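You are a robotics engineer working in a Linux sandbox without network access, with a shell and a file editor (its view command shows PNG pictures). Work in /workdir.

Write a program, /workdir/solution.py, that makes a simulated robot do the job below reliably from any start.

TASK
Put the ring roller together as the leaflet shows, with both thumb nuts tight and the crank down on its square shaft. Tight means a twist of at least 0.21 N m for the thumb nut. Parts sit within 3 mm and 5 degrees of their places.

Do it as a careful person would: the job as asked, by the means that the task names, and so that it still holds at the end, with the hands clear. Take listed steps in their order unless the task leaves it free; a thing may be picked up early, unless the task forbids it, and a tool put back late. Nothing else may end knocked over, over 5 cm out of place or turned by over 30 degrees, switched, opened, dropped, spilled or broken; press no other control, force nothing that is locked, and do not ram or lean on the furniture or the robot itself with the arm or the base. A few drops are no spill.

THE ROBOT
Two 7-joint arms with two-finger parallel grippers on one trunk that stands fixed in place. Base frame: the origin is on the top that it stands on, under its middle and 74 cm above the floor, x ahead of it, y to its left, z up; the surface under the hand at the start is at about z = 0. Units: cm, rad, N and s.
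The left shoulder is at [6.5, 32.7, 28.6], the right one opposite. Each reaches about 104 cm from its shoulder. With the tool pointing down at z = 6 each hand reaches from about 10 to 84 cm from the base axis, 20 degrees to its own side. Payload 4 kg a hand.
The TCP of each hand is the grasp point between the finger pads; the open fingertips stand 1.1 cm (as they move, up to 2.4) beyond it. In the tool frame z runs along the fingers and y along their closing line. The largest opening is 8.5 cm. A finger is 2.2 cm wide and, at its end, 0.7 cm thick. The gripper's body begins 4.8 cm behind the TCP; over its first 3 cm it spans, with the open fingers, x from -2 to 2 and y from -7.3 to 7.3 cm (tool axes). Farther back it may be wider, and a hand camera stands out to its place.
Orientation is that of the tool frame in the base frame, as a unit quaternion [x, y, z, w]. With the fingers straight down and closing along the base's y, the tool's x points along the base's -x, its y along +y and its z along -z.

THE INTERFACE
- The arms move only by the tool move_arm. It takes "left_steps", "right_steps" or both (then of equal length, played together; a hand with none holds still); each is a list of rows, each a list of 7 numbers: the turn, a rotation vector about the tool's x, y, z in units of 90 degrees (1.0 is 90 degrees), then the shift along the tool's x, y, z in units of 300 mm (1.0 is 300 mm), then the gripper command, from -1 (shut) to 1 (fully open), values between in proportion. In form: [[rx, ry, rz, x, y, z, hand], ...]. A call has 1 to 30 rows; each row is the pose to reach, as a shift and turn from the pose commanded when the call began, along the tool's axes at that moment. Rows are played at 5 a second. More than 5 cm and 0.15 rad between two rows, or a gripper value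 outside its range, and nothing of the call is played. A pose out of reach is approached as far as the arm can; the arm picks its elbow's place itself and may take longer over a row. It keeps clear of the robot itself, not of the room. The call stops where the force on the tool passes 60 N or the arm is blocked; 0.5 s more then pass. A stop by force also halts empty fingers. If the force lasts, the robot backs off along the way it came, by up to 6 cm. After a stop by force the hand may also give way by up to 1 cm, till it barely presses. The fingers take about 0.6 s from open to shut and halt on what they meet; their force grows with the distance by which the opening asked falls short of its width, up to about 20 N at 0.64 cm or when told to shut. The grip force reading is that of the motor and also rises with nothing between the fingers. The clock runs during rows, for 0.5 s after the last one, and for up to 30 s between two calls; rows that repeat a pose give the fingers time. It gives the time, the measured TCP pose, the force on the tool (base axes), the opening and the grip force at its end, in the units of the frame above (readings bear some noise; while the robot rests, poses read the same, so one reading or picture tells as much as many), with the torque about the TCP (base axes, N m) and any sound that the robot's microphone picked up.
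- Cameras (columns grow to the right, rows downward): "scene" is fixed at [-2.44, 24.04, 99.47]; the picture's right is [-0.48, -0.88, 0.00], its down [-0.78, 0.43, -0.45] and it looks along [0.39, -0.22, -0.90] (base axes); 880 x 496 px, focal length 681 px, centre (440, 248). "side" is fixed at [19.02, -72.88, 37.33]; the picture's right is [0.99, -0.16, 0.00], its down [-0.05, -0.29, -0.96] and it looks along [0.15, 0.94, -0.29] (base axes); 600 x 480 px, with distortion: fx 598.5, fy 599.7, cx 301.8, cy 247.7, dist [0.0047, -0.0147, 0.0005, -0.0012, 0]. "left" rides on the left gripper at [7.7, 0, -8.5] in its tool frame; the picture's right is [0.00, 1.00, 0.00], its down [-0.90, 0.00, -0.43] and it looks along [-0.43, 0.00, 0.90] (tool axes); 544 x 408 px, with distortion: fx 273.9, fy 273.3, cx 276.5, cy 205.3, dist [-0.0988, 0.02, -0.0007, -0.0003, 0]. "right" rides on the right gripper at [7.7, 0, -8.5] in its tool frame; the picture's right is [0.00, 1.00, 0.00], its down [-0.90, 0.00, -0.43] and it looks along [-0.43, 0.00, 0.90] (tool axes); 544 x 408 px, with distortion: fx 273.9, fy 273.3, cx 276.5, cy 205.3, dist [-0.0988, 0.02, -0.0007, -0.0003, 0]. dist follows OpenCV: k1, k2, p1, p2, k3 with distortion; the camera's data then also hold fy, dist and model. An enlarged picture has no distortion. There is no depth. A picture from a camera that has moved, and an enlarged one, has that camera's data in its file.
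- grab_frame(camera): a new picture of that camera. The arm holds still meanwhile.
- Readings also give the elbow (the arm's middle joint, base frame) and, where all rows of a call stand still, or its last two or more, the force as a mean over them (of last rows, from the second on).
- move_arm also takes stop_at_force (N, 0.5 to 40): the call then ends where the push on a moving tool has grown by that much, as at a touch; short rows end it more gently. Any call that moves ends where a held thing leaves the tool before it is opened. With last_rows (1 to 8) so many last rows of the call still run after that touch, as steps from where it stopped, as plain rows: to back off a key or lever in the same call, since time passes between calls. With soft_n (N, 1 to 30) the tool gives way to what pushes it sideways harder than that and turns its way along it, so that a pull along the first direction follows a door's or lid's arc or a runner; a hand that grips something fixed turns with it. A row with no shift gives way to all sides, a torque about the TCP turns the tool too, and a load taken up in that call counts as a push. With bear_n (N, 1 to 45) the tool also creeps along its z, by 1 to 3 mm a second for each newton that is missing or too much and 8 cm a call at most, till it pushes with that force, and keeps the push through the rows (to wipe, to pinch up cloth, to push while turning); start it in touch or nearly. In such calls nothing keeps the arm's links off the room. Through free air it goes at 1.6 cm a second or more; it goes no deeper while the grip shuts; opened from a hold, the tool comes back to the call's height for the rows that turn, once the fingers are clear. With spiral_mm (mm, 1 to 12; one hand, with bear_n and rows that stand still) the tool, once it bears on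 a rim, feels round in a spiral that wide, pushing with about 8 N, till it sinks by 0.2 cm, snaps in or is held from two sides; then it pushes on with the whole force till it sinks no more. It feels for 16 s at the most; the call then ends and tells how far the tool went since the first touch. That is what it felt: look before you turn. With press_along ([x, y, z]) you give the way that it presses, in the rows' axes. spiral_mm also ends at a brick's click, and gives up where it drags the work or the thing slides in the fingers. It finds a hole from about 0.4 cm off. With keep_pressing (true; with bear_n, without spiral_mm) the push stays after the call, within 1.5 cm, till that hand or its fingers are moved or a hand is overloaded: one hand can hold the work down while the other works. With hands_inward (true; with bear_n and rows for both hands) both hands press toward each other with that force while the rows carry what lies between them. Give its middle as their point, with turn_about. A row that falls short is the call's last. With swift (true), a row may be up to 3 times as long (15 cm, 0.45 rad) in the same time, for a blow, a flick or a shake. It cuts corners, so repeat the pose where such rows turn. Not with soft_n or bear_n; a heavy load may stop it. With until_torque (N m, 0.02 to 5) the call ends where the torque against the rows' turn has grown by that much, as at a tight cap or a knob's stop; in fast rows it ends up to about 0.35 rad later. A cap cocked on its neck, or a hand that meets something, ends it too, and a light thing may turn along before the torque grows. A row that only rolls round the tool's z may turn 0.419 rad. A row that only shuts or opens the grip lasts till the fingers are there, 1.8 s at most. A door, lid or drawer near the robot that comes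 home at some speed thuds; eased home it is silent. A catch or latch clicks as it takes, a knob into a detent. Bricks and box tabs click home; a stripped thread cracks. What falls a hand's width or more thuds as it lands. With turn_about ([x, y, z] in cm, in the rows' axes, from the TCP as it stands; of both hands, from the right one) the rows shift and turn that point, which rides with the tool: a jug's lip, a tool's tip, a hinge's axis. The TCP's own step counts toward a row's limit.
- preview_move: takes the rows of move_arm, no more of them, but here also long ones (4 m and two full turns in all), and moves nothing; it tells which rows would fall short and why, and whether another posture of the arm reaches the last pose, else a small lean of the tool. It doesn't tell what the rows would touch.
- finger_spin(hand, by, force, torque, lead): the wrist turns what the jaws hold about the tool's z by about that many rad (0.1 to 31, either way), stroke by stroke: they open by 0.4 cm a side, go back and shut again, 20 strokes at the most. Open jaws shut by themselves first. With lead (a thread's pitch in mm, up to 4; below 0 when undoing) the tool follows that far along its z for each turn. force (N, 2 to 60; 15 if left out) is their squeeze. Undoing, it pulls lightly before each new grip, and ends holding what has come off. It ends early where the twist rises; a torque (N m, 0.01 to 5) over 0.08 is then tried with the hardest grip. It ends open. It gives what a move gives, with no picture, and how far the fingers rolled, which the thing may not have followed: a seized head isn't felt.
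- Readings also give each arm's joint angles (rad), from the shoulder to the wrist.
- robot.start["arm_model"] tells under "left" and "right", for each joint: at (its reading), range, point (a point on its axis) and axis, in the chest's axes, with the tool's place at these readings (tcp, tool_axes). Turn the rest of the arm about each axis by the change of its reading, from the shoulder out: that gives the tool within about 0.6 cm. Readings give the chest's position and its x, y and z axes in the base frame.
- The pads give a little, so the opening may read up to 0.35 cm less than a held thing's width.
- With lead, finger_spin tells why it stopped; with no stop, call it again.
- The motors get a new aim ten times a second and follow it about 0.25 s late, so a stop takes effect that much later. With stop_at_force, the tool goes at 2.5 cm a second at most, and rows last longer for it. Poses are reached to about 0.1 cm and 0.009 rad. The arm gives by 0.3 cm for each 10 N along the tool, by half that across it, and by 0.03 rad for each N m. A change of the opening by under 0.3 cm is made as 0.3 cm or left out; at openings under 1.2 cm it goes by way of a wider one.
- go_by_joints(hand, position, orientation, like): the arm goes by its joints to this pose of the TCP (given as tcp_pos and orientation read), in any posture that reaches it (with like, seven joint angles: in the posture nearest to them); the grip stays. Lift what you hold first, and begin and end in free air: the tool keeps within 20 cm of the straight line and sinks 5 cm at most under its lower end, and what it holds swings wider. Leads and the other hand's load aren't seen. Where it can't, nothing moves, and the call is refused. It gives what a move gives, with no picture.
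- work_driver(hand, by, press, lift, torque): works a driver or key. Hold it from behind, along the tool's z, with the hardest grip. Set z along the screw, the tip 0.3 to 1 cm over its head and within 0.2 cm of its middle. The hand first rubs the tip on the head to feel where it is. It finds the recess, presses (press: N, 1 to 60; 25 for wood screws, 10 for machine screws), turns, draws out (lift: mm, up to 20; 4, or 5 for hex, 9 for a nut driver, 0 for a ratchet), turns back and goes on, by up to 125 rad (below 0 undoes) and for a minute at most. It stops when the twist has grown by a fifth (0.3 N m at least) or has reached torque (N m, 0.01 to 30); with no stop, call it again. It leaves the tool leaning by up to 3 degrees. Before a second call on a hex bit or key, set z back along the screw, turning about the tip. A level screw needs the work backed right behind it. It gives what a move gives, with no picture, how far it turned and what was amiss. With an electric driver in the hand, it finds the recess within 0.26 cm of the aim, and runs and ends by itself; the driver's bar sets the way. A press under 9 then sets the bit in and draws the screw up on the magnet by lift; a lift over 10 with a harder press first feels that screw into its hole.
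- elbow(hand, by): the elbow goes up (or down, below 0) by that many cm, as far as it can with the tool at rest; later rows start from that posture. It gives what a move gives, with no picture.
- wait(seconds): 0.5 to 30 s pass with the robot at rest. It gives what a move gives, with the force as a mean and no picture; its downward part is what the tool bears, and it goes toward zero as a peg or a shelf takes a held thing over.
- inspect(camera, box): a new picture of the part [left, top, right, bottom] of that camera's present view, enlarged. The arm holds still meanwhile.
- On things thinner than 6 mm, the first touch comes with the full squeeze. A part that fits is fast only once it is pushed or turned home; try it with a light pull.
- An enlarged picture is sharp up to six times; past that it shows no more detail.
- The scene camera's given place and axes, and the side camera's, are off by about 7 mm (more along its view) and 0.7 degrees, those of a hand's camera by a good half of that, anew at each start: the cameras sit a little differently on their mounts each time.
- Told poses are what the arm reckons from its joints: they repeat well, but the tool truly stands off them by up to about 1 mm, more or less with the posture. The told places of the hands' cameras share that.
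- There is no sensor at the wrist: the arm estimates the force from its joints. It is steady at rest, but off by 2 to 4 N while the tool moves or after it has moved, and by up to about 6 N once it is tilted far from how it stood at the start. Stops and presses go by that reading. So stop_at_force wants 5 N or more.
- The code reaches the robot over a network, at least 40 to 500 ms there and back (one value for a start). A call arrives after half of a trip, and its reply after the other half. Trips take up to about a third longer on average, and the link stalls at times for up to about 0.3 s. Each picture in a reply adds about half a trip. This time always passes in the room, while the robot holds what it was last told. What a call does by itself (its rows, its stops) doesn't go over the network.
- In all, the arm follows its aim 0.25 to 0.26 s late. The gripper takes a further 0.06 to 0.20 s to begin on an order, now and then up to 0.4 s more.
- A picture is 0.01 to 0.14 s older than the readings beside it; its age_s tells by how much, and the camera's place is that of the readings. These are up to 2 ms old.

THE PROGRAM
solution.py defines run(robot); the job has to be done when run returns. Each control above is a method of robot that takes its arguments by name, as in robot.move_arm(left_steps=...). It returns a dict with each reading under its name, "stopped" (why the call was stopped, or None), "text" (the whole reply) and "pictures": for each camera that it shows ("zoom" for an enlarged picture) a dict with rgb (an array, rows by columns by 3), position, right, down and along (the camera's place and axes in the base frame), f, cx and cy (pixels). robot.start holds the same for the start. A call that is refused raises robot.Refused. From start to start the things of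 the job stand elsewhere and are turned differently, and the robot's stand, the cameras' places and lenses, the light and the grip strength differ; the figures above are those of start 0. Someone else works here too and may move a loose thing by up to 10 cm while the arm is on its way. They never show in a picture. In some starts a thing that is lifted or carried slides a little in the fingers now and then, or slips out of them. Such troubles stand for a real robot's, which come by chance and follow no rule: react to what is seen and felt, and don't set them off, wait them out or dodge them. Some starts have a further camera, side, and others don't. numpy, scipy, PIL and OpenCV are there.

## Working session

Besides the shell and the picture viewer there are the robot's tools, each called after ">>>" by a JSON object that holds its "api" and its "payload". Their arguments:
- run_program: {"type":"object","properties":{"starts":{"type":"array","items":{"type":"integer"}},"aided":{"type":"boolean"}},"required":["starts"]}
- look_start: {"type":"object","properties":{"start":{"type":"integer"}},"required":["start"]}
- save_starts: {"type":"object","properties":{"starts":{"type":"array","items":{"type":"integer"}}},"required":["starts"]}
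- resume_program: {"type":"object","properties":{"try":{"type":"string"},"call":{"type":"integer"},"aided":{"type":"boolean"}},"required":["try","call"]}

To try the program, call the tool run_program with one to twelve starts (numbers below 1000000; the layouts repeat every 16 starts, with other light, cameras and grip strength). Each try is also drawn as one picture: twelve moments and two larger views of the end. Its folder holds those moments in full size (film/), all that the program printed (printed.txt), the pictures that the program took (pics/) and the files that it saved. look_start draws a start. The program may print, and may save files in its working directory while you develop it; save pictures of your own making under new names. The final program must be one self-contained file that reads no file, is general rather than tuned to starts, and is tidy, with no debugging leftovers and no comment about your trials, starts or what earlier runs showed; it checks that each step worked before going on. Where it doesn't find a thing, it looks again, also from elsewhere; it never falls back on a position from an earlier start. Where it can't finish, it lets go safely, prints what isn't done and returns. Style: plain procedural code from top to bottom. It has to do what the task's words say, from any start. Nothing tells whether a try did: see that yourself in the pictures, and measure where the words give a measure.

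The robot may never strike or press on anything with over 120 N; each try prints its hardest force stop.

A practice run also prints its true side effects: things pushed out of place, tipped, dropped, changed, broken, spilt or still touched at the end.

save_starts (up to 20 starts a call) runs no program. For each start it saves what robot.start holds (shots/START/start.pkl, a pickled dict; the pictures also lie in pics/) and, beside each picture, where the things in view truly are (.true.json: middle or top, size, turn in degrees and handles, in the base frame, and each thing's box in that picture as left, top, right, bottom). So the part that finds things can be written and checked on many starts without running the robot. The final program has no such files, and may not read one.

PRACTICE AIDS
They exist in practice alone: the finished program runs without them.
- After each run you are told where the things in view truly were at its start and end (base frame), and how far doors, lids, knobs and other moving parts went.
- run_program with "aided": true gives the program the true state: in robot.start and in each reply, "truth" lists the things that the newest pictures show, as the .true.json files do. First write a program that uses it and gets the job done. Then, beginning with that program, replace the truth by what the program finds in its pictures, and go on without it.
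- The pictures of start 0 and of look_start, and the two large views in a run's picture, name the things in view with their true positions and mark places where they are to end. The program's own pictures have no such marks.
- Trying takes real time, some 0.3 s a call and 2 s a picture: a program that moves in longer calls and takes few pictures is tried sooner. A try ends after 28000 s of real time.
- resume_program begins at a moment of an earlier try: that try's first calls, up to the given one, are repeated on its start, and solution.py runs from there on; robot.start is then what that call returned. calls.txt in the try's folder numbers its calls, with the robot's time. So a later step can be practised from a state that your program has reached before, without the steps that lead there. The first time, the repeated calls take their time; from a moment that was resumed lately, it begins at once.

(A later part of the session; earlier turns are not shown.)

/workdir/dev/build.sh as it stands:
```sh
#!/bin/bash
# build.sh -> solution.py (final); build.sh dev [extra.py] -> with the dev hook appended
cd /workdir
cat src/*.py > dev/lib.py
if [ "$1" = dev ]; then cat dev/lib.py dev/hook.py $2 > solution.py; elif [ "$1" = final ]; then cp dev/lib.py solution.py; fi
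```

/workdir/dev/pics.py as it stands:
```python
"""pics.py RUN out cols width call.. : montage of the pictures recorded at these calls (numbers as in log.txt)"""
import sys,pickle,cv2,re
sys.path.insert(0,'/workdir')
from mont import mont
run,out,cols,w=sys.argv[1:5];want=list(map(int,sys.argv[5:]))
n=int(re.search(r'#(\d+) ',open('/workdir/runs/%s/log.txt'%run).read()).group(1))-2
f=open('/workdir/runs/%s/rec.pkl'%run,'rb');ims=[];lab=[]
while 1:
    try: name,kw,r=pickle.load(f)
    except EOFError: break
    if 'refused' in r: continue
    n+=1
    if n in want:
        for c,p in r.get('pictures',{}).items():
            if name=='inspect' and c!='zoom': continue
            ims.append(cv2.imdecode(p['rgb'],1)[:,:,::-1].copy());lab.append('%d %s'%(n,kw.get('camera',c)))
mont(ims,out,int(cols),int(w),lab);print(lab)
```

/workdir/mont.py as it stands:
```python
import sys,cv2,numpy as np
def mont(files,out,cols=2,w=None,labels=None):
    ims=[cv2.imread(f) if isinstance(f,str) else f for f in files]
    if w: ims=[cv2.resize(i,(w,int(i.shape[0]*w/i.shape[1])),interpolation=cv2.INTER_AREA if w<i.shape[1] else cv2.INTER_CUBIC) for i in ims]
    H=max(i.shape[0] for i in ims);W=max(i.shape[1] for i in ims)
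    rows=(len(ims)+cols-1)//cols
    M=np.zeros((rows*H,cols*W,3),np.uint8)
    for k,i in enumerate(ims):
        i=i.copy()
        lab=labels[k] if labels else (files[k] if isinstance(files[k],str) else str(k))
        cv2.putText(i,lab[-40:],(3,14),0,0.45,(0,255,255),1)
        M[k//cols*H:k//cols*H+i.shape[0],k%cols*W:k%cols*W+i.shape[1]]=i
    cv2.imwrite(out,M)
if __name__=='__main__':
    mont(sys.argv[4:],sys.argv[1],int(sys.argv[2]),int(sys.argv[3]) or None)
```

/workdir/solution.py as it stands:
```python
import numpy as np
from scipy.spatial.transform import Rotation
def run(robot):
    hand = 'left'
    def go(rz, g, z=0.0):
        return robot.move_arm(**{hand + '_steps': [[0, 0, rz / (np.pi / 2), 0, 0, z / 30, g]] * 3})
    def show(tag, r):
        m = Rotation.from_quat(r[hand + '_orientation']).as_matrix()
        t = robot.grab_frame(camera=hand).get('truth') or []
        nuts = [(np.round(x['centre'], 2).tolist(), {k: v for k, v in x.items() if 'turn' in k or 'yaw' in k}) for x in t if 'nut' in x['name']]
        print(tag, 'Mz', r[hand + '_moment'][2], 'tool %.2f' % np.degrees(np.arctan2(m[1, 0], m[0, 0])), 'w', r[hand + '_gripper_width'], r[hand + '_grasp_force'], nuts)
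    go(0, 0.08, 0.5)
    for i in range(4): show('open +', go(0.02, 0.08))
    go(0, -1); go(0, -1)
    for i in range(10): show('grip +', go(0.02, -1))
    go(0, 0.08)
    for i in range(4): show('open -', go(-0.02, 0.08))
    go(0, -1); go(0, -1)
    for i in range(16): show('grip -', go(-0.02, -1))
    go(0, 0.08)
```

```bash
cd /workdir && dev/build.sh dev; W=210 dev/odd 031_start304 031_start307 031_start308 031_start309 031_start310 031_start311 | grep -v finger_spin | grep -v "best_plan.*None" | awk '/^.{0,10}S[0-9] /{printf "%s;", $NF; next}{print ""; printf "%s", $0}' | cut -c1-260
```

```text
=========== 031_start304
[  15.3] #4 go_by_joints left 0 {'hand': 'left', 'like': [-1.14660191889113, 0.08026840718326977, 0.0, 1.716508456786938, 5.848455659020728e-17, 1.3448157896195854, 0.012137905094815497], 'position': [19.9868, 
[  71.2] #22 go_by_joints left 0 {'hand': 'left', 'like': [-1.14660191889113, 0.08026840718326977, 0.0, 1.716508456786938, 5.848455659020728e-17, 1.3448157896195854, 0.012137905094815497], 'position': [19.9868,bush;
[  85.7]   <pick> Falsebush;roller;roller;drive;
[ 205.8]   <set_aside> True
[ 228.5] #112 mv right 1 {'saf': 10} p [35.28, 5.83, 5.79] F [-0.3, 1.2, -4.4] Mz 0.43 q [ 0.3  1.1 -0.5  1.3 -0.2  1.2 -0.9] STOP1 touch
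[ 236.4] #115 mv right 1 {'bear_n': 15, 'spiral_mm': 3} p [35.07, 5.89, 4.3] F [-0.4, -0.1, -2.5] Mz 0.29 q [ 0.3  1.1 -0.5  1.3 -0.2  1.2 -0.9] STOP1 it sank and bears again, or is held from two sides; the combridge;nut;
[ 289.5] #143 mv left 10  p [28.59, 10.6, 11.92] F [1.3, 1.2, 0.7] Mz -0.04 q [-0.1  0.7 -1.3  2.2  0.9  0.9  0.1] STOP10 the held thing left the tool; the commanded pose is now the 
[ 293.2]   <lower_onto_seat> False
[ 296.2]   <confirm> (False, 'nut[28.38 10.61  7.25] t0 h-45 q0.65 s1.00')
[ 307.2] #153 go_by_joints left 0 {'hand': 'left', 'like': [-1.14660191889113, 0.08026840718326977, 0.0, 1.716508456786938, 5.848455659020728e-17, 1.3448157896195854, 0.012137905094815497], 'position': [19.9868nut;crank;
=========== 031_start307
[  45.9] #15 go_by_joints left 0 {'hand': 'left', 'like': [-1.14660191889113, 0.08037619542619412, 0.0, 1.7170415664929806, 1.5254318169604568e-18, 1.3441748916706187, 0.012137905094815521], 'position': [20.0, 
[  70.1] #23 go_by_joints right 0 {'hand': 'right', 'like': [-1.14660191889113, 0.08037619542619412, 0.0, 1.7170415664929806, 1.5254318169604757e-18, 1.3441748916706187, 0.012137905094815672], 'position': [20.0bush;bush;
[ 113.7]   <pick> Falseroller;
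[ 148.2] #71 mv right 6  p [25.56, 2.42, 12.73] F [-0.5, -0.1, 0.4] Mz -0.17 q [ 0.6  0.6 -0.7  1.9  0.5  0.8 -1.7] STOP5 the held thing left the tool; the commanded pose is now the 
[ 151.4]   <lower_onto_seat> False
[ 153.7]   <confirm> (False, 'roller[28.1   0.59  3.8 ] t0 h-15 q0.80 s1.00')roller;drive;bridge;nut;nut;crank;
[ 974.0] #271 mv left 22  p [16.29, -17.97, 7.92] F [-0.7, -0.6, 0.0] Mz 0.06 q [ 1.1  0.8 -0.4  1.5  0.4  0.9  0.3] STOP3 the held thing left the tool; the commanded pose is now the  
[ 977.2]   <lower_onto_seat> False
[ 980.8]   <confirm> (False, 'crank[34.52 -8.8  10.45] t0 h-90 q0.84 s1.00')
[1033.7] #295 mv right 4 {'saf': 8} p [22.34, 22.87, 7.65] F [0.6, 0.3, -0.5] Mz -0.21 q [ 1.5  0.9 -0.1  1.3  0.6  1.  -1.5]  right hand out of reach, approached as far as the arm can: row 4 (row 4: the arm wo
[1034.6] #296 mv right 1 {'saf': 8} p [22.28, 22.88, 7.03] F [0.9, 0.2, 0.7] Mz -0.21 q [ 1.5  0.9 -0.1  1.3  0.7  1.  -1.5]  right hand out of reach, approached as far as the arm can: row 1 (row 1: the arm wou
[1036.6] #298 mv right 3  p [21.74, 22.86, 8.0] F [0.5, 0.0, 2.7] Mz -0.19 q [ 1.5  0.9 -0.1  1.3  0.6  1.1 -1.5]  right hand out of reach, approached as far as the arm can: row 1 (row 1: the arm would meet the
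[1036.6]   <set_aside> True
=========== 031_start308
[  44.2] #15 go_by_joints left 0 {'hand': 'left', 'like': [-1.14660191889113, 0.08037619542619412, 0.0, 1.7170415664929806, 1.5254318169604568e-18, 1.3441748916706187, 0.012137905094815521], 'position': [19.986bush;bush;roller;roller;
[ 152.8] #86 mv right 2 {'saf': 10} p [28.24, -8.54, 4.59] F [4.2, -0.5, 0.9] Mz 0.13 q [ 0.3  0.7 -0.7  2.2  0.9  0.6 -0.9] STOP2 touchdrive;bridge;nut;nut;crank;
[ 565.4] #255 go_by_joints left 0 {'hand': 'left', 'like': [-1.14660191889113, 0.08037619542619412, 0.0, 1.7170415664929806, 1.5254318169604568e-18, 1.3441748916706187, 0.012137905094815521], 'position': [19.98
=========== 031_start309bush;
[  97.2]   <close_on> False
[  97.2]   <pick> Falsebush;roller;roller;
[ 170.2] #100 mv right 2 {'saf': 12} p [13.97, 42.68, 7.14] F [0.0, -1.8, 2.6] Mz -0.16 q [ 1.   1.4 -1.3  0.8  0.9  1.1  0.8]  right hand out of reach, approached as far as the arm can: row 1 (row 1: the arm w
[ 171.4]   <close_on> False
[ 171.4]   <pick> Falsedrive;
[ 250.4] #140 mv right 10  p [36.13, 7.64, 9.97] F [0.1, -0.9, 1.8] Mz 0.05 q [ 0.4  1.  -1.1  1.6  1.   1.2 -0.1] STOP8 the held thing left the tool; the commanded pose is now the 
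[ 253.4]   <lower_onto_seat> False
[ 255.5]   <confirm> (False, 'drive[34.65 15.92  4.95] t0 h-0 q0.82 s1.00')
[ 267.7] #151 go_by_joints right 0 {'hand': 'right', 'like': [-1.14660191889113, 0.08043020523495303, 0.0, 1.7173080224286834, -5.544642377032145e-17, 1.343854425926157, 0.01213790509481569], 'position': [20.02
[ 275.8]   <pick> False
[ 297.4]   <set_aside> Truebridge;nut;
[ 360.5] #202 mv left 9  p [31.36, 35.58, 9.13] F [0.4, 1.7, 1.9] Mz -0.14 q [ 0.   0.3  0.2  2.4 -0.1  0.4  0.1] STOP5 the held thing left the tool; the commanded pose is now the  
[ 363.5]   <lower_onto_seat> False
[ 366.1]   <confirm> (False, 'nut[28.26 20.43  7.25] t0 h-45 q0.88 s1.00')
[ 388.7]   <set_aside> True
[ 409.5]   <set_aside> Truenut;crank;
[ 781.0] #370 go_by_joints left 0 {'hand': 'left', 'like': [-1.1466019188911298, 0.08043020523495303, 0.0, 1.7173080224286834, 1.1546948141117868e-16, 1.343854425926157, 0.012137905094815205], 'position': [19.9
=========== 031_start310
[  46.1] #13 go_by_joints right 0 {'hand': 'right', 'like': [-1.14660191889113, 0.08048429217716457, 0.0, 1.717574412434379, -1.1242671802126482e-16, 1.3435339489782498, 0.01213790509481571], 'position': [20.02bush;bush;roller;roller;drive;bridge;nut;
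[ 276.2]   <close_on> False
[ 276.2]   <pick> False
[ 276.2]   <set_aside> Truenut;
[ 600.3]   <pick> Falsecrank;
[ 819.0]   <set_aside> True
[ 854.2]   <set_aside> True
=========== 031_start311
[  21.0] #5 go_by_joints right 0 {'hand': 'right', 'like': [-1.14660191889113, 0.08037619542619412, 0.0, 1.7170415664929806, 1.5254318169604757e-18, 1.3441748916706187, 0.012137905094815672], 'position': [20.0,
[  67.6] #21 go_by_joints right 0 {'hand': 'right', 'like': [-1.14660191889113, 0.08037619542619412, 0.0, 1.7170415664929806, 1.5254318169604757e-18, 1.3441748916706187, 0.012137905094815672], 'position': [20.0bush;
[  91.0] #34 mv left 10  p [28.51, 10.82, 9.88] F [0.0, -0.2, -1.5] Mz -0.1 q [ 0.4  0.6 -0.5  2.   0.3  0.9 -0.5] STOP8 the held thing left the tool; the commanded pose is now the  
[  94.3]   <lower_onto_seat> False
[  97.3]   <confirm> (False, 'bush[28.13  0.52  3.75] t0 h-45 q0.92 s1.00')
[ 126.9]   <set_aside> True
[ 144.4]   <measure_held> False change in tool frame [-0.  0.  0. -0. -0.  0.] [0.   0.   0.   0.   0.   0.   0.49 0.   0.   0.42 0.4  0.   0.   0.   0.   0.   0.   0.   0.   0.42 0.39]
[ 144.4]   <lower_onto_seat> Falsebush;roller;roller;drive;bridge;nut;nut;crank;
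```

```bash
cd /workdir && W=210 dev/odd 031_start313 031_start314 031_start316 031_start317 031_start318 031_start319 | grep -v finger_spin | grep -v "best_plan.*None" | awk '/^.{0,10}S[0-9] /{printf " %s;", $NF; next}{print ""; printf "%s", $0}' | cut -c1-260
```

```text
=========== 031_start313 bush; bush; roller; roller; drive; bridge; nut; nut;
[ 431.4] #217 mv right 1 {'saf': 10} p [28.3, 11.46, 9.91] F [-0.7, -0.5, -0.3] Mz 0.18 q [ 0.6  0.9 -1.   1.6  0.8  1.1  0.6] STOP1 touch crank;
=========== 031_start314
[  45.3] #13 go_by_joints right 0 {'hand': 'right', 'like': [-1.14660191889113, 0.08048429217716457, 0.0, 1.717574412434379, -1.1242671802126482e-16, 1.3435339489782498, 0.01213790509481571], 'position': [20.00
[  72.2] #21 go_by_joints left 0 {'hand': 'left', 'like': [-1.14660191889113, 0.08048429217716457, 0.0, 1.717574412434379, -1.1242671802126485e-16, 1.3435339489782498, 0.012137905094815559], 'position': [19.976 bush; bush; roller; roller; drive; bridge; nut;
[ 258.9] #130 mv left 1 {'saf': 10} p [23.14, 5.45, 10.12] F [-2.7, 0.3, 1.1] Mz -0.1 q [ 0.1  1.  -1.4  2.2  1.1  1.1  0.5] STOP1 touch nut;
[ 484.1]   <set_aside> True crank;
=========== 031_start316
[  69.3] #21 go_by_joints left 0 {'hand': 'left', 'like': [-1.14660191889113, 0.08043020523495303, 0.0, 1.7173080224286834, -5.5446423770321467e-17, 1.343854425926157, 0.012137905094815538], 'position': [19.986 bush; bush; roller; roller; drive; bridge;
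[ 219.3] #106 go_by_joints right 0 {'hand': 'right', 'like': [-1.14660191889113, 0.08043020523495303, 0.0, 1.7173080224286834, -5.544642377032145e-17, 1.343854425926157, 0.01213790509481569], 'position': [20.01
[ 245.2]   <set_aside> True nut;
[ 293.6] #136 mv right 22  p [9.71, 21.52, 14.57] F [1.1, -0.3, 0.8] Mz -0.14 q [ 1.1  0.9 -1.1  1.5  1.1  1.3  1.1]  right hand out of reach, approached as far as the arm can: row 22 (row 22: the arm would mee
[ 320.7]   <set_aside> True nut; crank;
=========== 031_start317
[  22.7] #6 go_by_joints right 0 {'hand': 'right', 'like': [-1.14660191889113, 0.08037619542619412, 0.0, 1.7170415664929806, 1.5254318169604757e-18, 1.3441748916706187, 0.012137905094815672], 'position': [20.02
[  70.3] #22 go_by_joints right 0 {'hand': 'right', 'like': [-1.14660191889113, 0.08037619542619412, 0.0, 1.7170415664929806, 1.5254318169604757e-18, 1.3441748916706187, 0.012137905094815672], 'position': [20.0 bush; bush; roller; roller; drive; bridge; nut; n
[ 539.1]   <set_aside> True
[ 588.4]   <set_aside> True
=========== 031_start318
[  38.8] #14 go_by_joints left 0 {'hand': 'left', 'like': [-1.14660191889113, 0.08037619542619412, 0.0, 1.7170415664929806, 1.5254318169604568e-18, 1.3441748916706187, 0.012137905094815521], 'position': [19.996 bush; bush; roller; roller;
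[ 135.7] #78 mv left 8  p [23.13, -34.6, 11.88] F [0.9, 0.0, 0.4] Mz -0.13 q [ 0.7  1.1 -1.1  1.2  0.8  0.9  0.4] STOP5 the held thing left the tool; the commanded pose is now the  
[ 138.8]   <lower_onto_seat> False
[ 141.5]   <confirm> (False, 'roller[ 21.87 -21.39   3.8 ] t0 h-30 q0.84 s1.00')
[ 167.5] #99 mv right 2 {'saf': 10} p [22.15, -21.31, 5.01] F [0.6, 1.9, -1.4] Mz 0.09 q [ 0.7  0.5  0.1  2.4 -0.1  0.5  0.1] STOP2 touch drive; bridge; nut;
[ 243.2]   <set_aside> True nut;
[ 391.6]   <set_aside> True crank;
[ 529.0] #277 go_by_joints left 0 {'hand': 'left', 'like': [-1.14660191889113, 0.08037619542619412, 0.0, 1.7170415664929806, 1.5254318169604568e-18, 1.3441748916706187, 0.012137905094815521], 'position': [19.99
[ 550.1] #286 mv right 1 {'saf': 10} p [15.41, -19.68, 10.95] F [0.7, -0.3, -0.1] Mz -0.14 q [1.1 0.2 0.  2.5 0.2 0.6 0.3] STOP1 touch
=========== 031_start319
[  12.5] #3 go_by_joints left 0 {'hand': 'left', 'like': [-1.1466019188911298, 0.0803761954261939, 0.0, 1.7170415664929808, 5.84931874128291e-17, 1.3441748916706187, 0.012137905094815207], 'position': [20.0, 64 bush;
[  88.7]   <pick> False bush; roller; roller; drive; bridge;
[ 241.6] #122 go_by_joints right 0 {'hand': 'right', 'like': [-1.14660191889113, 0.08037619542619412, 0.0, 1.7170415664929806, 1.5254318169604757e-18, 1.3441748916706187, 0.012137905094815672], 'position': [20.
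[ 272.6]   <set_aside> True nut;
[ 315.6] #159 mv left 1 {'saf': 10} p [28.18, 20.55, 10.65] F [-1.8, -0.2, 2.8] Mz 0.05 q [ 0.1  0.3 -0.4  2.4  0.2  0.5 -1.3] STOP1 touch nut; crank;
```

```bash
cd /workdir && awk '/ 126.9\]/,/ 174.4\]/' runs/031_start311/log.txt | grep -v "explain\|<search>" | cut -c1-250; echo; awk '/ 980.8\]/,/1045\.[0-9]\]/' runs/031_start307/log.txt | grep -v "explain\|<search>" | cut -c1-290 | head -60
```

```text
[ 126.9] #56 move_arm right 3  p [26.25, 21.75, 10.09] w 2.96 F [0.7, 0.0, -0.2] Mz -0.1 q [ 0.8  1.1 -1.1  1.3  1.1  1.3  1.2]  
[ 126.9] #57 inspect {'camera': 'right', 'box': [159, 115, 404, 298]}
[ 126.9]   <settle> notice bush[27.96 21.75  1.22] t99 h2 q0.88 s1.00
[ 126.9]   <set_down> cpu 0.9 None
[ 126.9]   <set_aside> cpu 3.1 True
[ 126.9]   <survey> cpu 0.0 ['crank[ 25.94 -30.67   2.93] t14 h-165 q0.79 s1.00', 'bridge[ 27.6  -23.05   0.5 ] t0 h-133 q0.92 s0.88', 'drive[ 27.56 -41.78   2.49] t90 h98 q0.79 s1.00', 'nut[23.11 11.2   0.75] t0 h-0 q0.81 s1.00', 'nut[16.93  8.38  0
[ 126.9]   <best_plan> cpu 0.0 bush right c11.3 open4.0 w2.0 g[-1.77  0.    3.09] tilt 54/45 goal[28.13  0.52  2.  ] t0 h-180
[ 126.9]   <best_plan> cpu 0.0 bush right c11.3 open4.0 w2.0 g[-1.77  0.    3.09] tilt 54/45 goal[28.13  0.52  2.  ] t0 h-180
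[ 132.5] #58 move_arm right 22  p [25.59, 14.68, 14.11] w 4.08 F [1.1, -0.4, -1.9] Mz 0.15 q [ 1.4  0.8 -0.4  1.6  1.2  1.3 -1.9]  
[ 134.5] #59 move_arm right 6  p [20.74, 21.61, 6.99] w 4.08 F [-1.2, -0.1, -0.9] Mz 0.09 q [ 1.6  1.1 -0.3  1.5  1.2  1.3 -2.5]  
[ 134.5] #60 inspect {'camera': 'right', 'box': [179, 129, 382, 281]}
[ 134.5]   <settle> notice bush[27.91 21.74  1.22] t99 h1 q0.87 s1.00
[ 134.5]   <best_plan> cpu 0.0 bush right c10.4 open4.0 w2.0 g[-1.77 -0.    3.09] tilt 54/45 goal[28.13  0.52  2.  ] t0 h-180
[ 138.4] #61 move_arm right 2 {'stop_at_force': 12} p [26.27, 21.73, 2.72] w 4.05 F [-2.0, -0.1, -1.1] Mz 0.29 q [ 1.5  1.1 -0.2  1.5  1.3  1.2 -2.6]  
[ 139.7] #62 move_arm right 1  p [26.3, 21.73, 2.7] w 1.96 F [-1.7, 0.1, -1.0] Mz 0.32 q [ 1.5  1.1 -0.2  1.5  1.3  1.2 -2.6]  
[ 139.7]   <close_on> cpu 0.0 True
[ 139.7]   <pick> cpu 0.3 True
[ 144.4] #63 move_arm right 20  p [29.92, 0.58, 12.65] w 1.96 F [-1.9, 2.2, -2.1] Mz 0.06 q [ 0.2  1.1 -0.8  1.4  0.1  1.5 -0.9]  
[ 144.4] #64 inspect {'camera': 'right', 'box': [192, 202, 370, 335]}
[ 144.4]   <measure_held> False change in tool frame [-0.  0.  0. -0. -0.  0.] [0.   0.   0.   0.   0.   0.   0.49 0.   0.   0.42 0.4  0.   0.   0.   0.   0.   0.   0.   0.   0.42 0.39]
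[ 144.4]   <lower_onto_seat> cpu 0.4 False
[ 144.4]   <best_plan> cpu 0.0 bush right c6.5 open8.5 w2.0 g[-1.77 -0.    3.09] tilt 45/45 goal[28. 22.  0.] t0 h120
[ 147.8] #65 move_arm right 9  p [28.78, 20.41, 6.06] w 1.96 F [-0.6, -1.6, -1.2] Mz 0.25 q [ 0.3  1.1 -0.8  1.7 -0.4  0.4 -1.4]  
[ 147.8] #66 inspect {'camera': 'right', 'box': [192, 202, 370, 335]}
[ 147.8]   <measure_held> True change in tool frame [ 0.1   0.02 -0.2  -0.    0.04  0.08] [0.9 0.9 0.9]
[ 149.1] #67 move_arm right 1 {'stop_at_force': 8} p [28.97, 20.42, 5.16] w 1.96 F [-0.1, -0.9, -2.4] Mz 0.12 q [ 0.4  1.1 -0.7  1.7 -0.4  0.4 -1.4]  
[ 150.6] #68 move_arm right 1 {'stop_at_force': 8} p [28.96, 20.44, 3.18] w 1.96 F [-2.4, 0.1, -1.9] Mz 0.0 q [ 0.4  1.1 -0.7  1.7 -0.4  0.3 -1.4]  
[ 151.8] #69 move_arm right 1  p [28.96, 20.44, 3.17] w 2.96 F [-2.2, 0.1, -2.0] Mz 0.0 q [ 0.4  1.1 -0.7  1.7 -0.4  0.3 -1.4]  
[ 153.2] #70 move_arm right 3  p [31.46, 16.17, 8.12] w 2.96 F [-1.9, 0.0, -1.8] Mz -0.17 q [ 0.2  1.  -0.8  1.7 -0.4  0.4 -1.4]  
[ 153.2] #71 inspect {'camera': 'right', 'box': [160, 113, 401, 294]}
[ 153.2]   <settle> notice bush[28.   22.05  1.75] t0 h119 q0.91 s1.00
[ 153.2]   <set_down> cpu 1.0 None
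[ 153.2]   <survey> cpu 0.0 ['crank[ 25.94 -30.67   2.93] t14 h-165 q0.79 s1.00', 'bridge[ 27.6  -23.05   0.5 ] t0 h-133 q0.92 s0.88', 'drive[ 27.56 -41.78   2.49] t90 h98 q0.79 s1.00', 'nut[23.11 11.2   0.75] t0 h-0 q0.81 s1.00', 'nut[16.93  8.38  0
[ 153.2]   <best_plan> cpu 0.4 bush right c2.5 open4.0 w2.0 g[-0.   -0.    3.21] tilt 0/0 goal[28.13  0.52  2.  ] t0 h120
[ 153.2]   <best_plan> cpu 0.4 bush right c2.5 open4.0 w2.0 g[-0.   -0.    3.21] tilt 0/0 goal[28.13  0.52  2.  ] t0 h120
[ 158.1] #72 move_arm right 12  p [27.99, 22.09, 10.17] w 3.96 F [0.4, -0.9, -1.0] Mz -0.06 q [ 1.   0.9 -0.4  1.2  0.4  1.1 -1.5]  
[ 158.1] #73 inspect {'camera': 'right', 'box': [174, 125, 386, 285]}
[ 158.1]   <settle> notice bush[27.99 22.03  1.76] t0 h117 q0.89 s1.00
[ 158.1]   <best_plan> cpu 0.4 bush right c2.3 open4.0 w2.0 g[-0.   -0.    3.21] tilt 0/0 goal[28.13  0.52  2.  ] t0 h135
[ 162.3] #74 move_arm right 2 {'stop_at_force': 12} p [28.02, 22.01, 3.15] w 3.96 F [-0.6, -0.6, 0.8] Mz 0.07 q [ 1.   1.  -0.4  1.2  0.4  1.  -1.5]  
[ 163.5] #75 move_arm right 1  p [28.04, 22.03, 3.18] w 1.92 F [0.2, -0.5, 0.1] Mz 0.09 q [ 1.   1.  -0.4  1.3  0.4  1.  -1.5]  
[ 163.5]   <close_on> cpu 0.0 True
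[ 163.5]   <pick> cpu 1.0 True
[ 165.8] #76 move_arm right 7  p [28.0, 0.51, 12.73] w 1.92 F [-0.5, -0.1, -2.3] Mz -0.04 q [ 0.6  0.5 -0.6  1.9  0.4  0.8 -1.1]  
[ 165.8] #77 inspect {'camera': 'right', 'box': [187, 202, 377, 345]}
[ 165.8]   <measure_held> True change in tool frame [-0.02  0.28 -0.02 -0.01 -0.05 -0.03] [0.95 0.95 0.95]
[ 165.8] #78 inspect {'camera': 'right', 'box': [0, 0, 544, 408]}
[ 165.8]   <plate_shift> cpu 0.1 [-0.   -0.   -0.   -0.01 -0.03  0.01]
[ 167.9] #79 move_arm right 1 {'stop_at_force': 10} p [28.16, 0.41, 10.97] w 1.92 F [-1.4, -0.3, -1.6] Mz -0.01 q [ 0.6  0.6 -0.5  1.9  0.4  0.8 -1.1]  
[ 170.9] #80 move_arm right 2 {'stop_at_force': 10} p [28.17, 0.46, 5.19] w 1.92 F [-1.1, -0.7, 1.3] Mz 0.09 q [ 0.7  0.7 -0.5  2.   0.5  0.6 -1.2]  
[ 171.8] #81 move_arm right 1  p [28.17, 0.46, 5.19] w 1.92 F [-1.1, -0.7, 1.4] Mz 0.1 q [ 0.6  0.7 -0.5  2.   0.5  0.6 -1.2]  
[ 171.8] #82 inspect {'camera': 'right', 'box': [185, 203, 376, 346]}
[ 171.8]   <measure_held> True change in tool frame [ 0.01  0.2  -0.02 -0.03  0.02 -0.01] [0.9  0.89 0.89]
[ 171.8]   <offset> cpu 0.0 (array([0.02, 0.01, 0.15]), array([-0.02, -0.  ]), 'h 0.3')
[ 171.8]   <lower_onto_seat> cpu 0.5 True
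[ 173.2] #83 move_arm right 1  p [28.16, 0.44, 5.09] w 2.96 F [-0.6, -1.6, -0.5] Mz 0.09 q [ 0.7  0.7 -0.5  2.   0.5  0.6 -1.2]  
[ 174.4] #84 move_arm right 3  p [28.17, 0.52, 12.13] w 2.96 F [0.1, -0.2, -0.7] Mz -0.1 q [ 0.6  0.5 -0.6  1.9  0.4  0.8 -1.1]  

[ 980.8] #277 move_arm left 6  p [34.41, -9.42, 28.93] w 8.51 F [1.4, -0.2, -1.2] Mz -0.17 q [ 0.7  0.5 -0.5  1.2  0.2  1.4  0.7]  
[ 980.8] #278 inspect {'camera': 'left', 'box': [0, 0, 544, 408]}
[ 980.8]   <plate_shift> cpu 0.1 [ 0.   -0.    0.   -0.    0.06  0.  ]
[ 980.8] #279 inspect {'camera': 'left', 'box': [164, 88, 380, 251]}
[ 980.8]   <offset> cpu 0.0 (array([ 0.04, -0.2 ,  0.63]), array([-0.02,  0.03]), 'h 0.0')
[ 980.8]   <confirm> cpu 2.1 (False, 'crank[34.52 -8.8  10.45] t0 h-90 q0.84 s1.00')
[ 988.8] #280 move_arm left 22  p [21.02, 61.24, 32.67] w 8.51 F [-0.8, 0.4, -1.3] Mz -0.15 q [-0.5  0.   0.6  1.8 -0.   1.3  0.1]  
[ 989.6] #281 move_arm left 1  p [19.94, 63.97, 32.54] w 8.51 F [0.6, -0.4, -1.9] Mz 0.03 q [-0.6  0.1  0.6  1.7 -0.   1.4  0.1]  
[ 989.6] #282 inspect {'camera': 'scene', 'box': [0, 0, 880, 496]}
[ 989.6] #283 inspect {'camera': 'scene', 'box': [438, 189, 588, 273]}
[ 989.6]   <survey> cpu 0.8 ['bush[28.1   0.59  3.75] t0 h-15 q0.92 s0.89', 'bush[28.13 -8.41  3.75] t0 h-2 q0.90 s0.90', 'roller[28.1   0.59  3.8 ] t0 h-16 q0.88 s0.98', 'roller[28.13 -8.41  3.8 ] t0 h45 q0.87 s0.98', 'drive[34.51 -3.9   4.95] t0 h90 q0.86 s1.00', 'bridge[31.46 -3.89  6. 
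[ 989.6]   <offset> cpu 0.0 (array([29.23,  0.9 , 89.37]), array([-20.32,  21.01]), 'h -32.4')
[ 996.9] #284 move_arm right 22  p [32.87, -13.97, 23.03] w 8.48 F [-1.2, -0.2, 2.3] Mz 0.11 q [ 0.8  0.1  0.3  2.  -0.   1.   1.3]  
[ 998.4] #285 move_arm right 4  p [35.38, -4.85, 21.31] w 8.48 F [0.1, -0.5, 1.9] Mz -0.09 q [ 0.9  0.3  0.1  1.8 -0.   1.   1.6]  
[ 998.4] #286 inspect {'camera': 'right', 'box': [229, 126, 329, 201]}
[ 998.4]   <read_square> cpu 0.3 89.78989166334976
[ 998.4]   <best_plan> cpu 0.1 crank right c16.8 open3.7 w2.3 g[10.05  1.45  7.45] tilt 44/47 goal[28.85 13.07  0.34] t14 h120
[ 998.4]   <best_plan> cpu 0.1 crank right c16.8 open3.7 w2.3 g[10.05  1.45  7.45] tilt 44/47 goal[28.85 13.07  0.34] t14 h120
[1005.9] #287 move_arm right 22  p [29.04, -22.11, 13.34] w 3.72 F [-0.1, 1.5, 3.3] Mz 0.24 q [ 0.5  0.7  0.7  2.  -0.6  1.5  0.2]  
[1006.9] #288 move_arm right 2  p [29.34, -22.26, 7.69] w 3.72 F [-1.0, 1.1, 3.5] Mz 0.07 q [ 0.4  0.9  0.7  2.  -0.7  1.4  0.2]  
[1006.9] #289 inspect {'camera': 'right', 'box': [163, 71, 527, 344]}
[1006.9]   <settle> notice crank[ 19.3  -22.07   1.28] t90 h58 q0.72 s1.00
[1006.9]   <best_plan> cpu 0.1 crank right c16.5 open3.7 w2.3 g[10.05  1.45  7.45] tilt 45/47 goal[28.85 13.07  0.34] t14 h120
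[1019.7] #290 move_arm right 2 {'stop_at_force': 12} p [25.09, -19.49, 2.63] w 3.72 F [-0.6, -0.1, 3.7] Mz 0.02 q [ 0.5  1.   0.6  2.1 -0.8  1.2  0.2]  
[1021.5] #291 move_arm right 1  p [25.11, -19.46, 2.65] w 2.27 F [-0.8, -0.6, 6.9] Mz 0.17 q [ 0.5  1.   0.6  2.1 -0.8  1.2  0.2]  
[1021.5]   <close_on> cpu 0.0 True
[1021.5]   <pick> cpu 10.1 True
[1021.5]   <best_plan> cpu 0.0 crank right c9.9 open8.5 w2.3 g[10.05  1.45  7.45] tilt 45/47 goal[28.85 13.07  0.34] t14 h120
[1028.3] #292 move_arm right 22  p [28.75, 16.37, 15.71] w 2.24 F [-0.6, 0.7, -0.3] Mz -0.35 q [ 1.9  0.8  0.6  1.7  0.5  0.7 -1.3]  
[1030.8] #293 move_arm right 4  p [21.8, 22.38, 8.15] w 2.24 F [1.0, 1.0, 0.0] Mz -0.39 q [ 1.8  0.9  0.2  1.7  1.1  0.8 -2. ]  
[1030.8] #294 inspect {'camera': 'right', 'box': [133, 100, 544, 408]}
[1030.8]   <measure_held> True change in tool frame [ 5.43 26.46 -7.55 -0.83  0.21  0.22] [0.18 0.19 0.22 0.17 0.18 0.78 0.21]
[1033.7] #295 move_arm right 4 {'stop_at_force': 8} p [22.34, 22.87, 7.65] w 2.24 F [0.6, 0.3, -0.5] Mz -0.21 q [ 1.5  0.9 -0.1  1.3  0.6  1.  -1.5]  right hand out of reach, approached as far as the arm can: row 4 (row 4: the arm would meet the other arm; short by 0.2 cm and 0.07 rad)
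[1034.6] #296 move_arm right 1 {'stop_at_force': 8} p [22.28, 22.88, 7.03] w 2.24 F [0.9, 0.2, 0.7] Mz -0.21 q [ 1.5  0.9 -0.1  1.3  0.7  1.  -1.5]  right hand out of reach, approached as far as the arm can: row 1 (row 1: the arm would meet the other arm; short by 1.5 cm and 0.0 rad)
[1035.7] #297 move_arm right 1  p [22.27, 22.88, 7.04] w 3.19 F [0.5, -0.1, 2.9] Mz -0.25 q [ 1.5  0.9 -0.1  1.3  0.7  1.  -1.5]  
[1036.6] #298 move_arm right 3  p [21.74, 22.86, 8.0] w 3.19 F [0.5, 0.0, 2.7] Mz -0.19 q [ 1.5  0.9 -0.1  1.3  0.6  1.1 -1.5]  right hand out of reach, approached as far as the arm can: row 1 (row 1: the arm would meet the other arm; short by 1.2 cm and 0.0 rad)
[1036.6] #299 inspect {'camera': 'right', 'box': [10, 7, 544, 408]}
[1036.6]   <settle> notice crank[26.43 18.41  2.92] t14 h123 q0.79 s1.00
[1036.6]   <set_down> cpu 8.0 None
[1036.6]   <set_aside> cpu 19.0 True
[1036.6]   <survey> cpu 0.0 ['bush[28.1   0.59  3.75] t0 h-15 q0.92 s0.89', 'bush[28.13 -8.41  3.75] t0 h-2 q0.90 s0.90', 'roller[28.1   0.59  3.8 ] t0 h-16 q0.88 s0.98', 'roller[28.13 -8.41  3.8 ] t0 h45 q0.87 s0.98', 'drive[34.51 -3.9   4.95] t0 h90 q0.86 s1.00', 'bridge[31.46 -3.89  6. 
[1036.6]   <offset> cpu 0.0 (array([18.23, -0.2 , 13.84]), array([17.53,  5.01]), 'h 33.1')
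[1047.3] #300 move_arm right 12  p [33.64, -2.95, 21.17] w 8.51 F [0.0, 0.0, 3.3] Mz -0.04 q [ 0.8  0.3 -0.   1.8  0.   1.  -1.6]  
[1047.3] #301 inspect {'camera': 'right', 'box': [229, 127, 330, 202]}
[1047.3]   <read_square> cpu 0.3 89.73122201219138
[1047.3]   <best_plan> cpu 0.0 crank right c2.4 open3.8 w1.8 g[3.69 0.   3.97] tilt 1/15 goal[34.51 -3.9   6.55] t0 h-90
[1047.3]   <best_plan> cpu 0.0 crank right c2.4 open3.8 w1.8 g[3.69 0.   3.97] tilt 1/15 goal[34.51 -3.9   6.55] t0 h-90
[1050.5] #302 move_arm right 6  p [27.18, 17.3, 10.36] w 3.75 F [-1.0, 0.0, 2.6] Mz -0.05 q [ 1.2  0.8  0.   1.4 -0.   1.  -2.1]  
[1050.5] #303 inspect {'camera': 'right', 'box': [67, 67, 488, 382]}
[1050.5]   <settle> notice crank[26.4  18.5   2.93] t14 h123 q0.86 s1.00
[1050.5]   <best_plan> cpu 0.0 crank right c2.2 open3.8 w1.8 g[3.69 0.   3.97] tilt 1/15 goal[34.51 -3.9   6.55] t0 h-90
[1056.4] #304 move_arm right 2 {'stop_at_force': 12} p [26.95, 17.64, 3.23] w 3.75 F [-0.3, -0.2, 2.7] Mz -0.09 q [ 1.2  0.9 -0.   1.5 -0.   0.8 -2.1]  
[1057.6] #305 move_arm right 1  p [26.95, 17.62, 3.32] w 1.79 F [-0.6, -0.3, 2.3] Mz -0.15 q [ 1.2  0.9 -0.   1.5 -0.   0.8 -2.1]  
[1057.6]   <close_on> cpu 0.0 True
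[1057.6]   <pick> cpu 1.5 True
[1062.5] #306 move_arm right 21  p [34.57, -7.53, 15.38] w 1.79 F [-0.1, -0.1, 0.5] Mz -0.04 q [ 0.4  0.6 -0.6  1.8  0.5  1.2  0.3]  
[1062.5] #307 inspect {'camera': 'right', 'box': [21, 22, 535, 408]}
[1062.5]   <measure_held> True change in tool frame [-0.12  0.06 -0.09  0.23 -0.03 -0.  ] [0.83 0.83 0.83]
[1062.5] #308 inspect {'camera': 'right', 'box': [0, 0, 544, 408]}
[1062.5]   <plate_shift> cpu 0.1 [-0.   -0.    0.01 -0.03 -0.03 -0.  ]
```

```bash
cd /workdir && awk '/STEP 0/,/<pick>/' runs/031_start309/log.txt | grep -v "explain\|<search>" | cut -c1-250; echo; awk '/STEP 6/,/<pick>/' runs/031_start310/log.txt | grep -v "explain\|<search>" | cut -c1-250
```

```text
[  84.1] === STEP 0 bush after call 41
[  84.1]   <survey> cpu 0.0 ['crank[35.92 22.8   3.79] t2 h147 q0.81 s0.98', 'roller[30.21 33.64  1.5 ] t0 h-2 q0.75 s1.00', 'bridge[17.78 -5.26  0.49] t0 h98 q0.75 s1.00', 'bush[20.68  9.44  1.75] t0 h-1 q0.82 s1.00', 'drive[ 40.89 -20.29   4.45] t0
[  84.1]   <best_plan> cpu 0.2 bush right c1.0 open4.0 w2.0 g[0.   0.   3.21] tilt 0/0 goal[28.26 20.43  2.  ] t0 h-0
[  84.1]   <best_plan> cpu 0.2 bush right c1.0 open4.0 w2.0 g[0.   0.   3.21] tilt 0/0 goal[28.26 20.43  2.  ] t0 h-0
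[  89.0] #42 move_arm right 11  p [14.69, 20.37, 10.26] w 4.05 F [-1.9, -1.2, 0.7] Mz 0.07 q [ 1.   0.9 -0.9  1.4  0.7  1.1 -1.2]  
[  89.0] #43 inspect {'camera': 'right', 'box': [170, 118, 388, 281]}
[  89.0]   <settle> notice bush[14.81 20.47  1.76] t0 h-1 q0.89 s1.00
[  89.0]   <best_plan> cpu 0.1 bush right c0.8 open4.0 w2.0 g[0.   0.   3.21] tilt 0/0 goal[28.26 20.43  2.  ] t0 h-0
[  92.9] #44 move_arm right 2 {'stop_at_force': 12} p [14.84, 20.45, 3.27] w 4.05 F [-1.1, -0.7, 1.6] Mz -0.01 q [ 1.   1.  -0.8  1.5  0.8  1.  -1.2]  
[  94.1] #45 move_arm right 1  p [14.85, 20.45, 3.27] w 0.0 F [-1.1, -0.7, 1.5] Mz -0.02 q [ 1.   1.  -0.8  1.5  0.8  1.  -1.2]  
[  95.3] #46 move_arm right 1  p [14.85, 20.45, 3.26] w 4.0 F [-1.1, -0.6, 1.5] Mz -0.01 q [ 1.   1.  -0.8  1.5  0.8  1.  -1.2]  
[  97.2] #47 move_arm right 3  p [14.86, 20.52, 10.27] w 4.0 F [-1.3, -2.6, 0.4] Mz 0.13 q [ 1.   0.9 -0.9  1.4  0.8  1.1 -1.2]  
[  97.2]   <close_on> cpu 0.0 False
[  97.2]   <pick> cpu 0.5 False

[ 250.4] === STEP 6 nut after call 125
[ 250.4]   <survey> cpu 0.0 ['crank[ 41.57 -11.35   1.39] t93 h154 q0.82 s1.00', 'nut[32.45 35.62  0.75] t0 h-1 q0.82 s1.00', 'nut[23.55 36.26  0.75] t0 h-1 q0.83 s1.00', 'bush[28.24 10.36  3.75] t0 h2 q0.91 s0.88', 'bush[28.33  1.36  3.75] t0 h-30 q
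[ 250.4]   <best_plan> cpu 0.0 None
[ 250.4]   <best_plan> cpu 0.2 nut right c4.8 open5.0 w3.0 g[-0.   -0.54  3.13] tilt 15/15 goal[40. 26.  0.] t0 h-30
[ 250.4]   <best_plan> cpu 0.2 nut right c4.8 open5.0 w3.0 g[-0.   -0.54  3.13] tilt 15/15 goal[40. 26.  0.] t0 h-30
[ 257.7] #126 move_arm left 16  p [19.92, 63.94, 32.51] w 4.14 F [1.2, -0.1, 0.2] Mz 0.08 q [-2.   0.2 -1.   1.7  0.2  1.4 -0.2]  
[ 263.8] #127 move_arm right 22  p [25.8, 11.53, 14.98] w 5.05 F [1.1, -2.4, -0.5] Mz 0.25 q [ 0.8  0.5 -0.6  1.8  0.5  0.7 -0.6]  
[ 266.6] #128 move_arm right 6  p [23.42, 34.01, 9.94] w 5.05 F [0.0, -1.7, -1.2] Mz -0.06 q [ 1.   1.  -0.7  1.1  0.6  0.9 -0.1]  
[ 266.6] #129 inspect {'camera': 'right', 'box': [190, 133, 367, 265]}
[ 266.6]   <settle> notice nut[23.82 36.36  0.76] t0 h-1 q0.80 s1.00
[ 266.6]   <best_plan> cpu 0.3 nut right c3.6 open5.0 w3.0 g[-0.   -0.54  3.13] tilt 15/15 goal[40. 26.  0.] t0 h-30
[ 271.6] #130 move_arm right 2 {'stop_at_force': 12} p [23.76, 35.78, 3.11] w 5.05 F [1.1, -2.6, -1.4] Mz 0.15 q [ 1.   1.1 -0.6  1.1  0.7  0.9 -0.1]  
[ 273.1] #131 move_arm right 1  p [23.78, 35.78, 3.06] w 0.0 F [0.9, -1.3, -0.8] Mz 0.13 q [ 1.   1.1 -0.6  1.1  0.7  0.9 -0.1]  
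[ 274.8] #132 move_arm right 1  p [23.78, 35.78, 3.07] w 5.05 F [0.9, -1.3, -0.7] Mz 0.13 q [ 1.   1.1 -0.6  1.1  0.7  0.9 -0.1]  
[ 276.2] #133 move_arm right 3  p [23.83, 34.0, 9.92] w 5.05 F [-0.8, -1.1, 0.0] Mz -0.01 q [ 1.   1.  -0.7  1.1  0.6  0.9 -0.1]  
[ 276.2]   <close_on> cpu 0.0 False
[ 276.2]   <pick> cpu 1.3 False
```

```bash
cd /workdir && python dev/pics.py 031_start311 /tmp/a.png 2 560 64 66 && cat src/30_views.py | sed -n 36,112p
```

```text
['64 right', '66 right']
    cv2.fillConvexPoly(image, hull, value, cv2.LINE_8, 4)


def grown(image, radius):
    size = 2 * round(radius) + 1
    return cv2.dilate(image, cv2.getStructuringElement(cv2.MORPH_ELLIPSE, (size, size)))


def painted(view, shape, place):
    """The thing drawn as this view would show it: one more than the number of the paint, or 0 beside it."""
    labels = np.zeros(view["size"][::-1], np.uint8)
    eye = carried(inv(place), view["place"][:3, 3])
    for piece in sorted(shape["solids"], key=lambda piece: norm(piece["middle"] - eye) + 3 * piece["radius"])[::-1]:
        corners = carried(place, piece["corners"])
        if depth(view, corners).max() > 1:
            fill_hull(labels, project(view, corners), PAINTS.index(piece["paint"]) + 1)
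    for corners, side in shape["holes"]:
        if side * (eye[2] - corners[0, 2]) > 0:
            fill_hull(labels, project(view, carried(place, corners)), len(PAINTS))
    return labels


def paint_maps(colour):
    """How well each pixel matches each paint, from its colour against that of the table."""
    redder, greener, lighter = np.moveaxis(colour, 2, 0)
    warmer = 0.45 * redder + 0.89 * greener
    green = ramp(0.4 * np.minimum(greener, 0) - redder, 0.08, 0.24)
    red = ramp(redder - 0.6 * np.maximum(greener, 0), 0.2, 0.5)
    rich, gold = ramp(greener, 0.28, 0.5), ramp(greener - 4 * redder, -0.15, 0.15)
    grey, black = ramp(-warmer, 0.04, 0.11), ramp(-lighter, 0.9, 1.3) * ramp(warmer, 0.08, -0.02)
    return dict(green=green, red=red, yellow=rich * gold * (1 - green), bronze=rich * (1 - gold) * (1 - red),
                wood=ramp(warmer, 0.07, 0.15) * ramp(redder, 0.04, 0.1) * (1 - rich) * (1 - red),
                steel=np.maximum(grey, black) * (1 - green),
                dark=np.maximum(grey * ramp(-lighter, -0.1, 0.4), black) * (1 - green))


def make_view(world, camera, picture):
    """A picture with its camera's true place, its paints, and masks of what the robot hides in it."""
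    rgb = cv2.GaussianBlur(picture["rgb"].astype(np.float32), (0, 0), 0.8)
    told = camera_place(picture)
    view = dict(lens_of(picture), told=told, place=told @ world["mount_error"][camera], fingers=[],
                blind=np.zeros(rgb.shape[:2], np.uint8), tones=np.dstack([-2 * np.diff(rgb, axis=2), rgb.mean(2)]))
    ball = np.vstack([np.roll(ring(1, 0, sides=8), shift, axis=1) for shift in range(3)])
    for *middle, radius in robot_balls(world, camera):
        if depth(view, np.array(middle)) > radius:
            fill_hull(view["blind"], project(view, middle + radius * ball), 1)
    view["covered"] = view["blind"].copy()
    if camera in HANDS:
        width = opening(world, camera)
        fingers = model([block("dark", *box, 9) for box in finger_boxes(width) + body_boxes(width)[:2]])
        view["fingers"] = [dict(shape=fingers, place=tool_place(world, camera))]
        view["covered"] |= grown(painted(view, fingers, tool_place(world, camera)), view["f"] / 50).astype(bool)
    logs = np.log(rgb + 4)
    colour = np.dstack([-np.diff(logs, axis=2), logs.mean(2)])
    if camera not in world["table_colour"]:
        table = project(view, np.array(list(product(range(12, 50), range(-55, 56), [0]))))
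        columns, rows = table[pick_pixels(view["covered"], table, 1) == 0].astype(int).T
        samples = colour[rows, columns] if len(rows) > 200 else np.vstack(colour)
        world["table_colour"][camera] = np.median(samples, axis=0)
    view["paints"] = paint_maps(colour - world["table_colour"][camera])
    return view


def look(world, camera, target=None, radius=None):
    """A new view from this camera: all it sees, or an enlarged one of the ball round the target."""
    carrier = tool_place(world, camera) if camera in HANDS else pose()
    lens = dict(world["lens"][camera], place=carrier @ world["mount"][camera] @ world["mount_error"][camera])
    size = np.array(lens["size"])
    low, high = np.zeros(2), size
    if target is not None:
        share = np.clip(2 * radius * lens["f"] / max(depth(lens, target), 1) / size[1], 0.17, 1)
        low = np.clip(project(lens, target) - share * size / 2, 0, (1 - share) * size)
        high = low + share * size
    reply = world["robot"].inspect(camera=camera, box=[int(value) for value in (*low, *high)])
    return make_view(world, camera, reply["pictures"]["zoom"])
```

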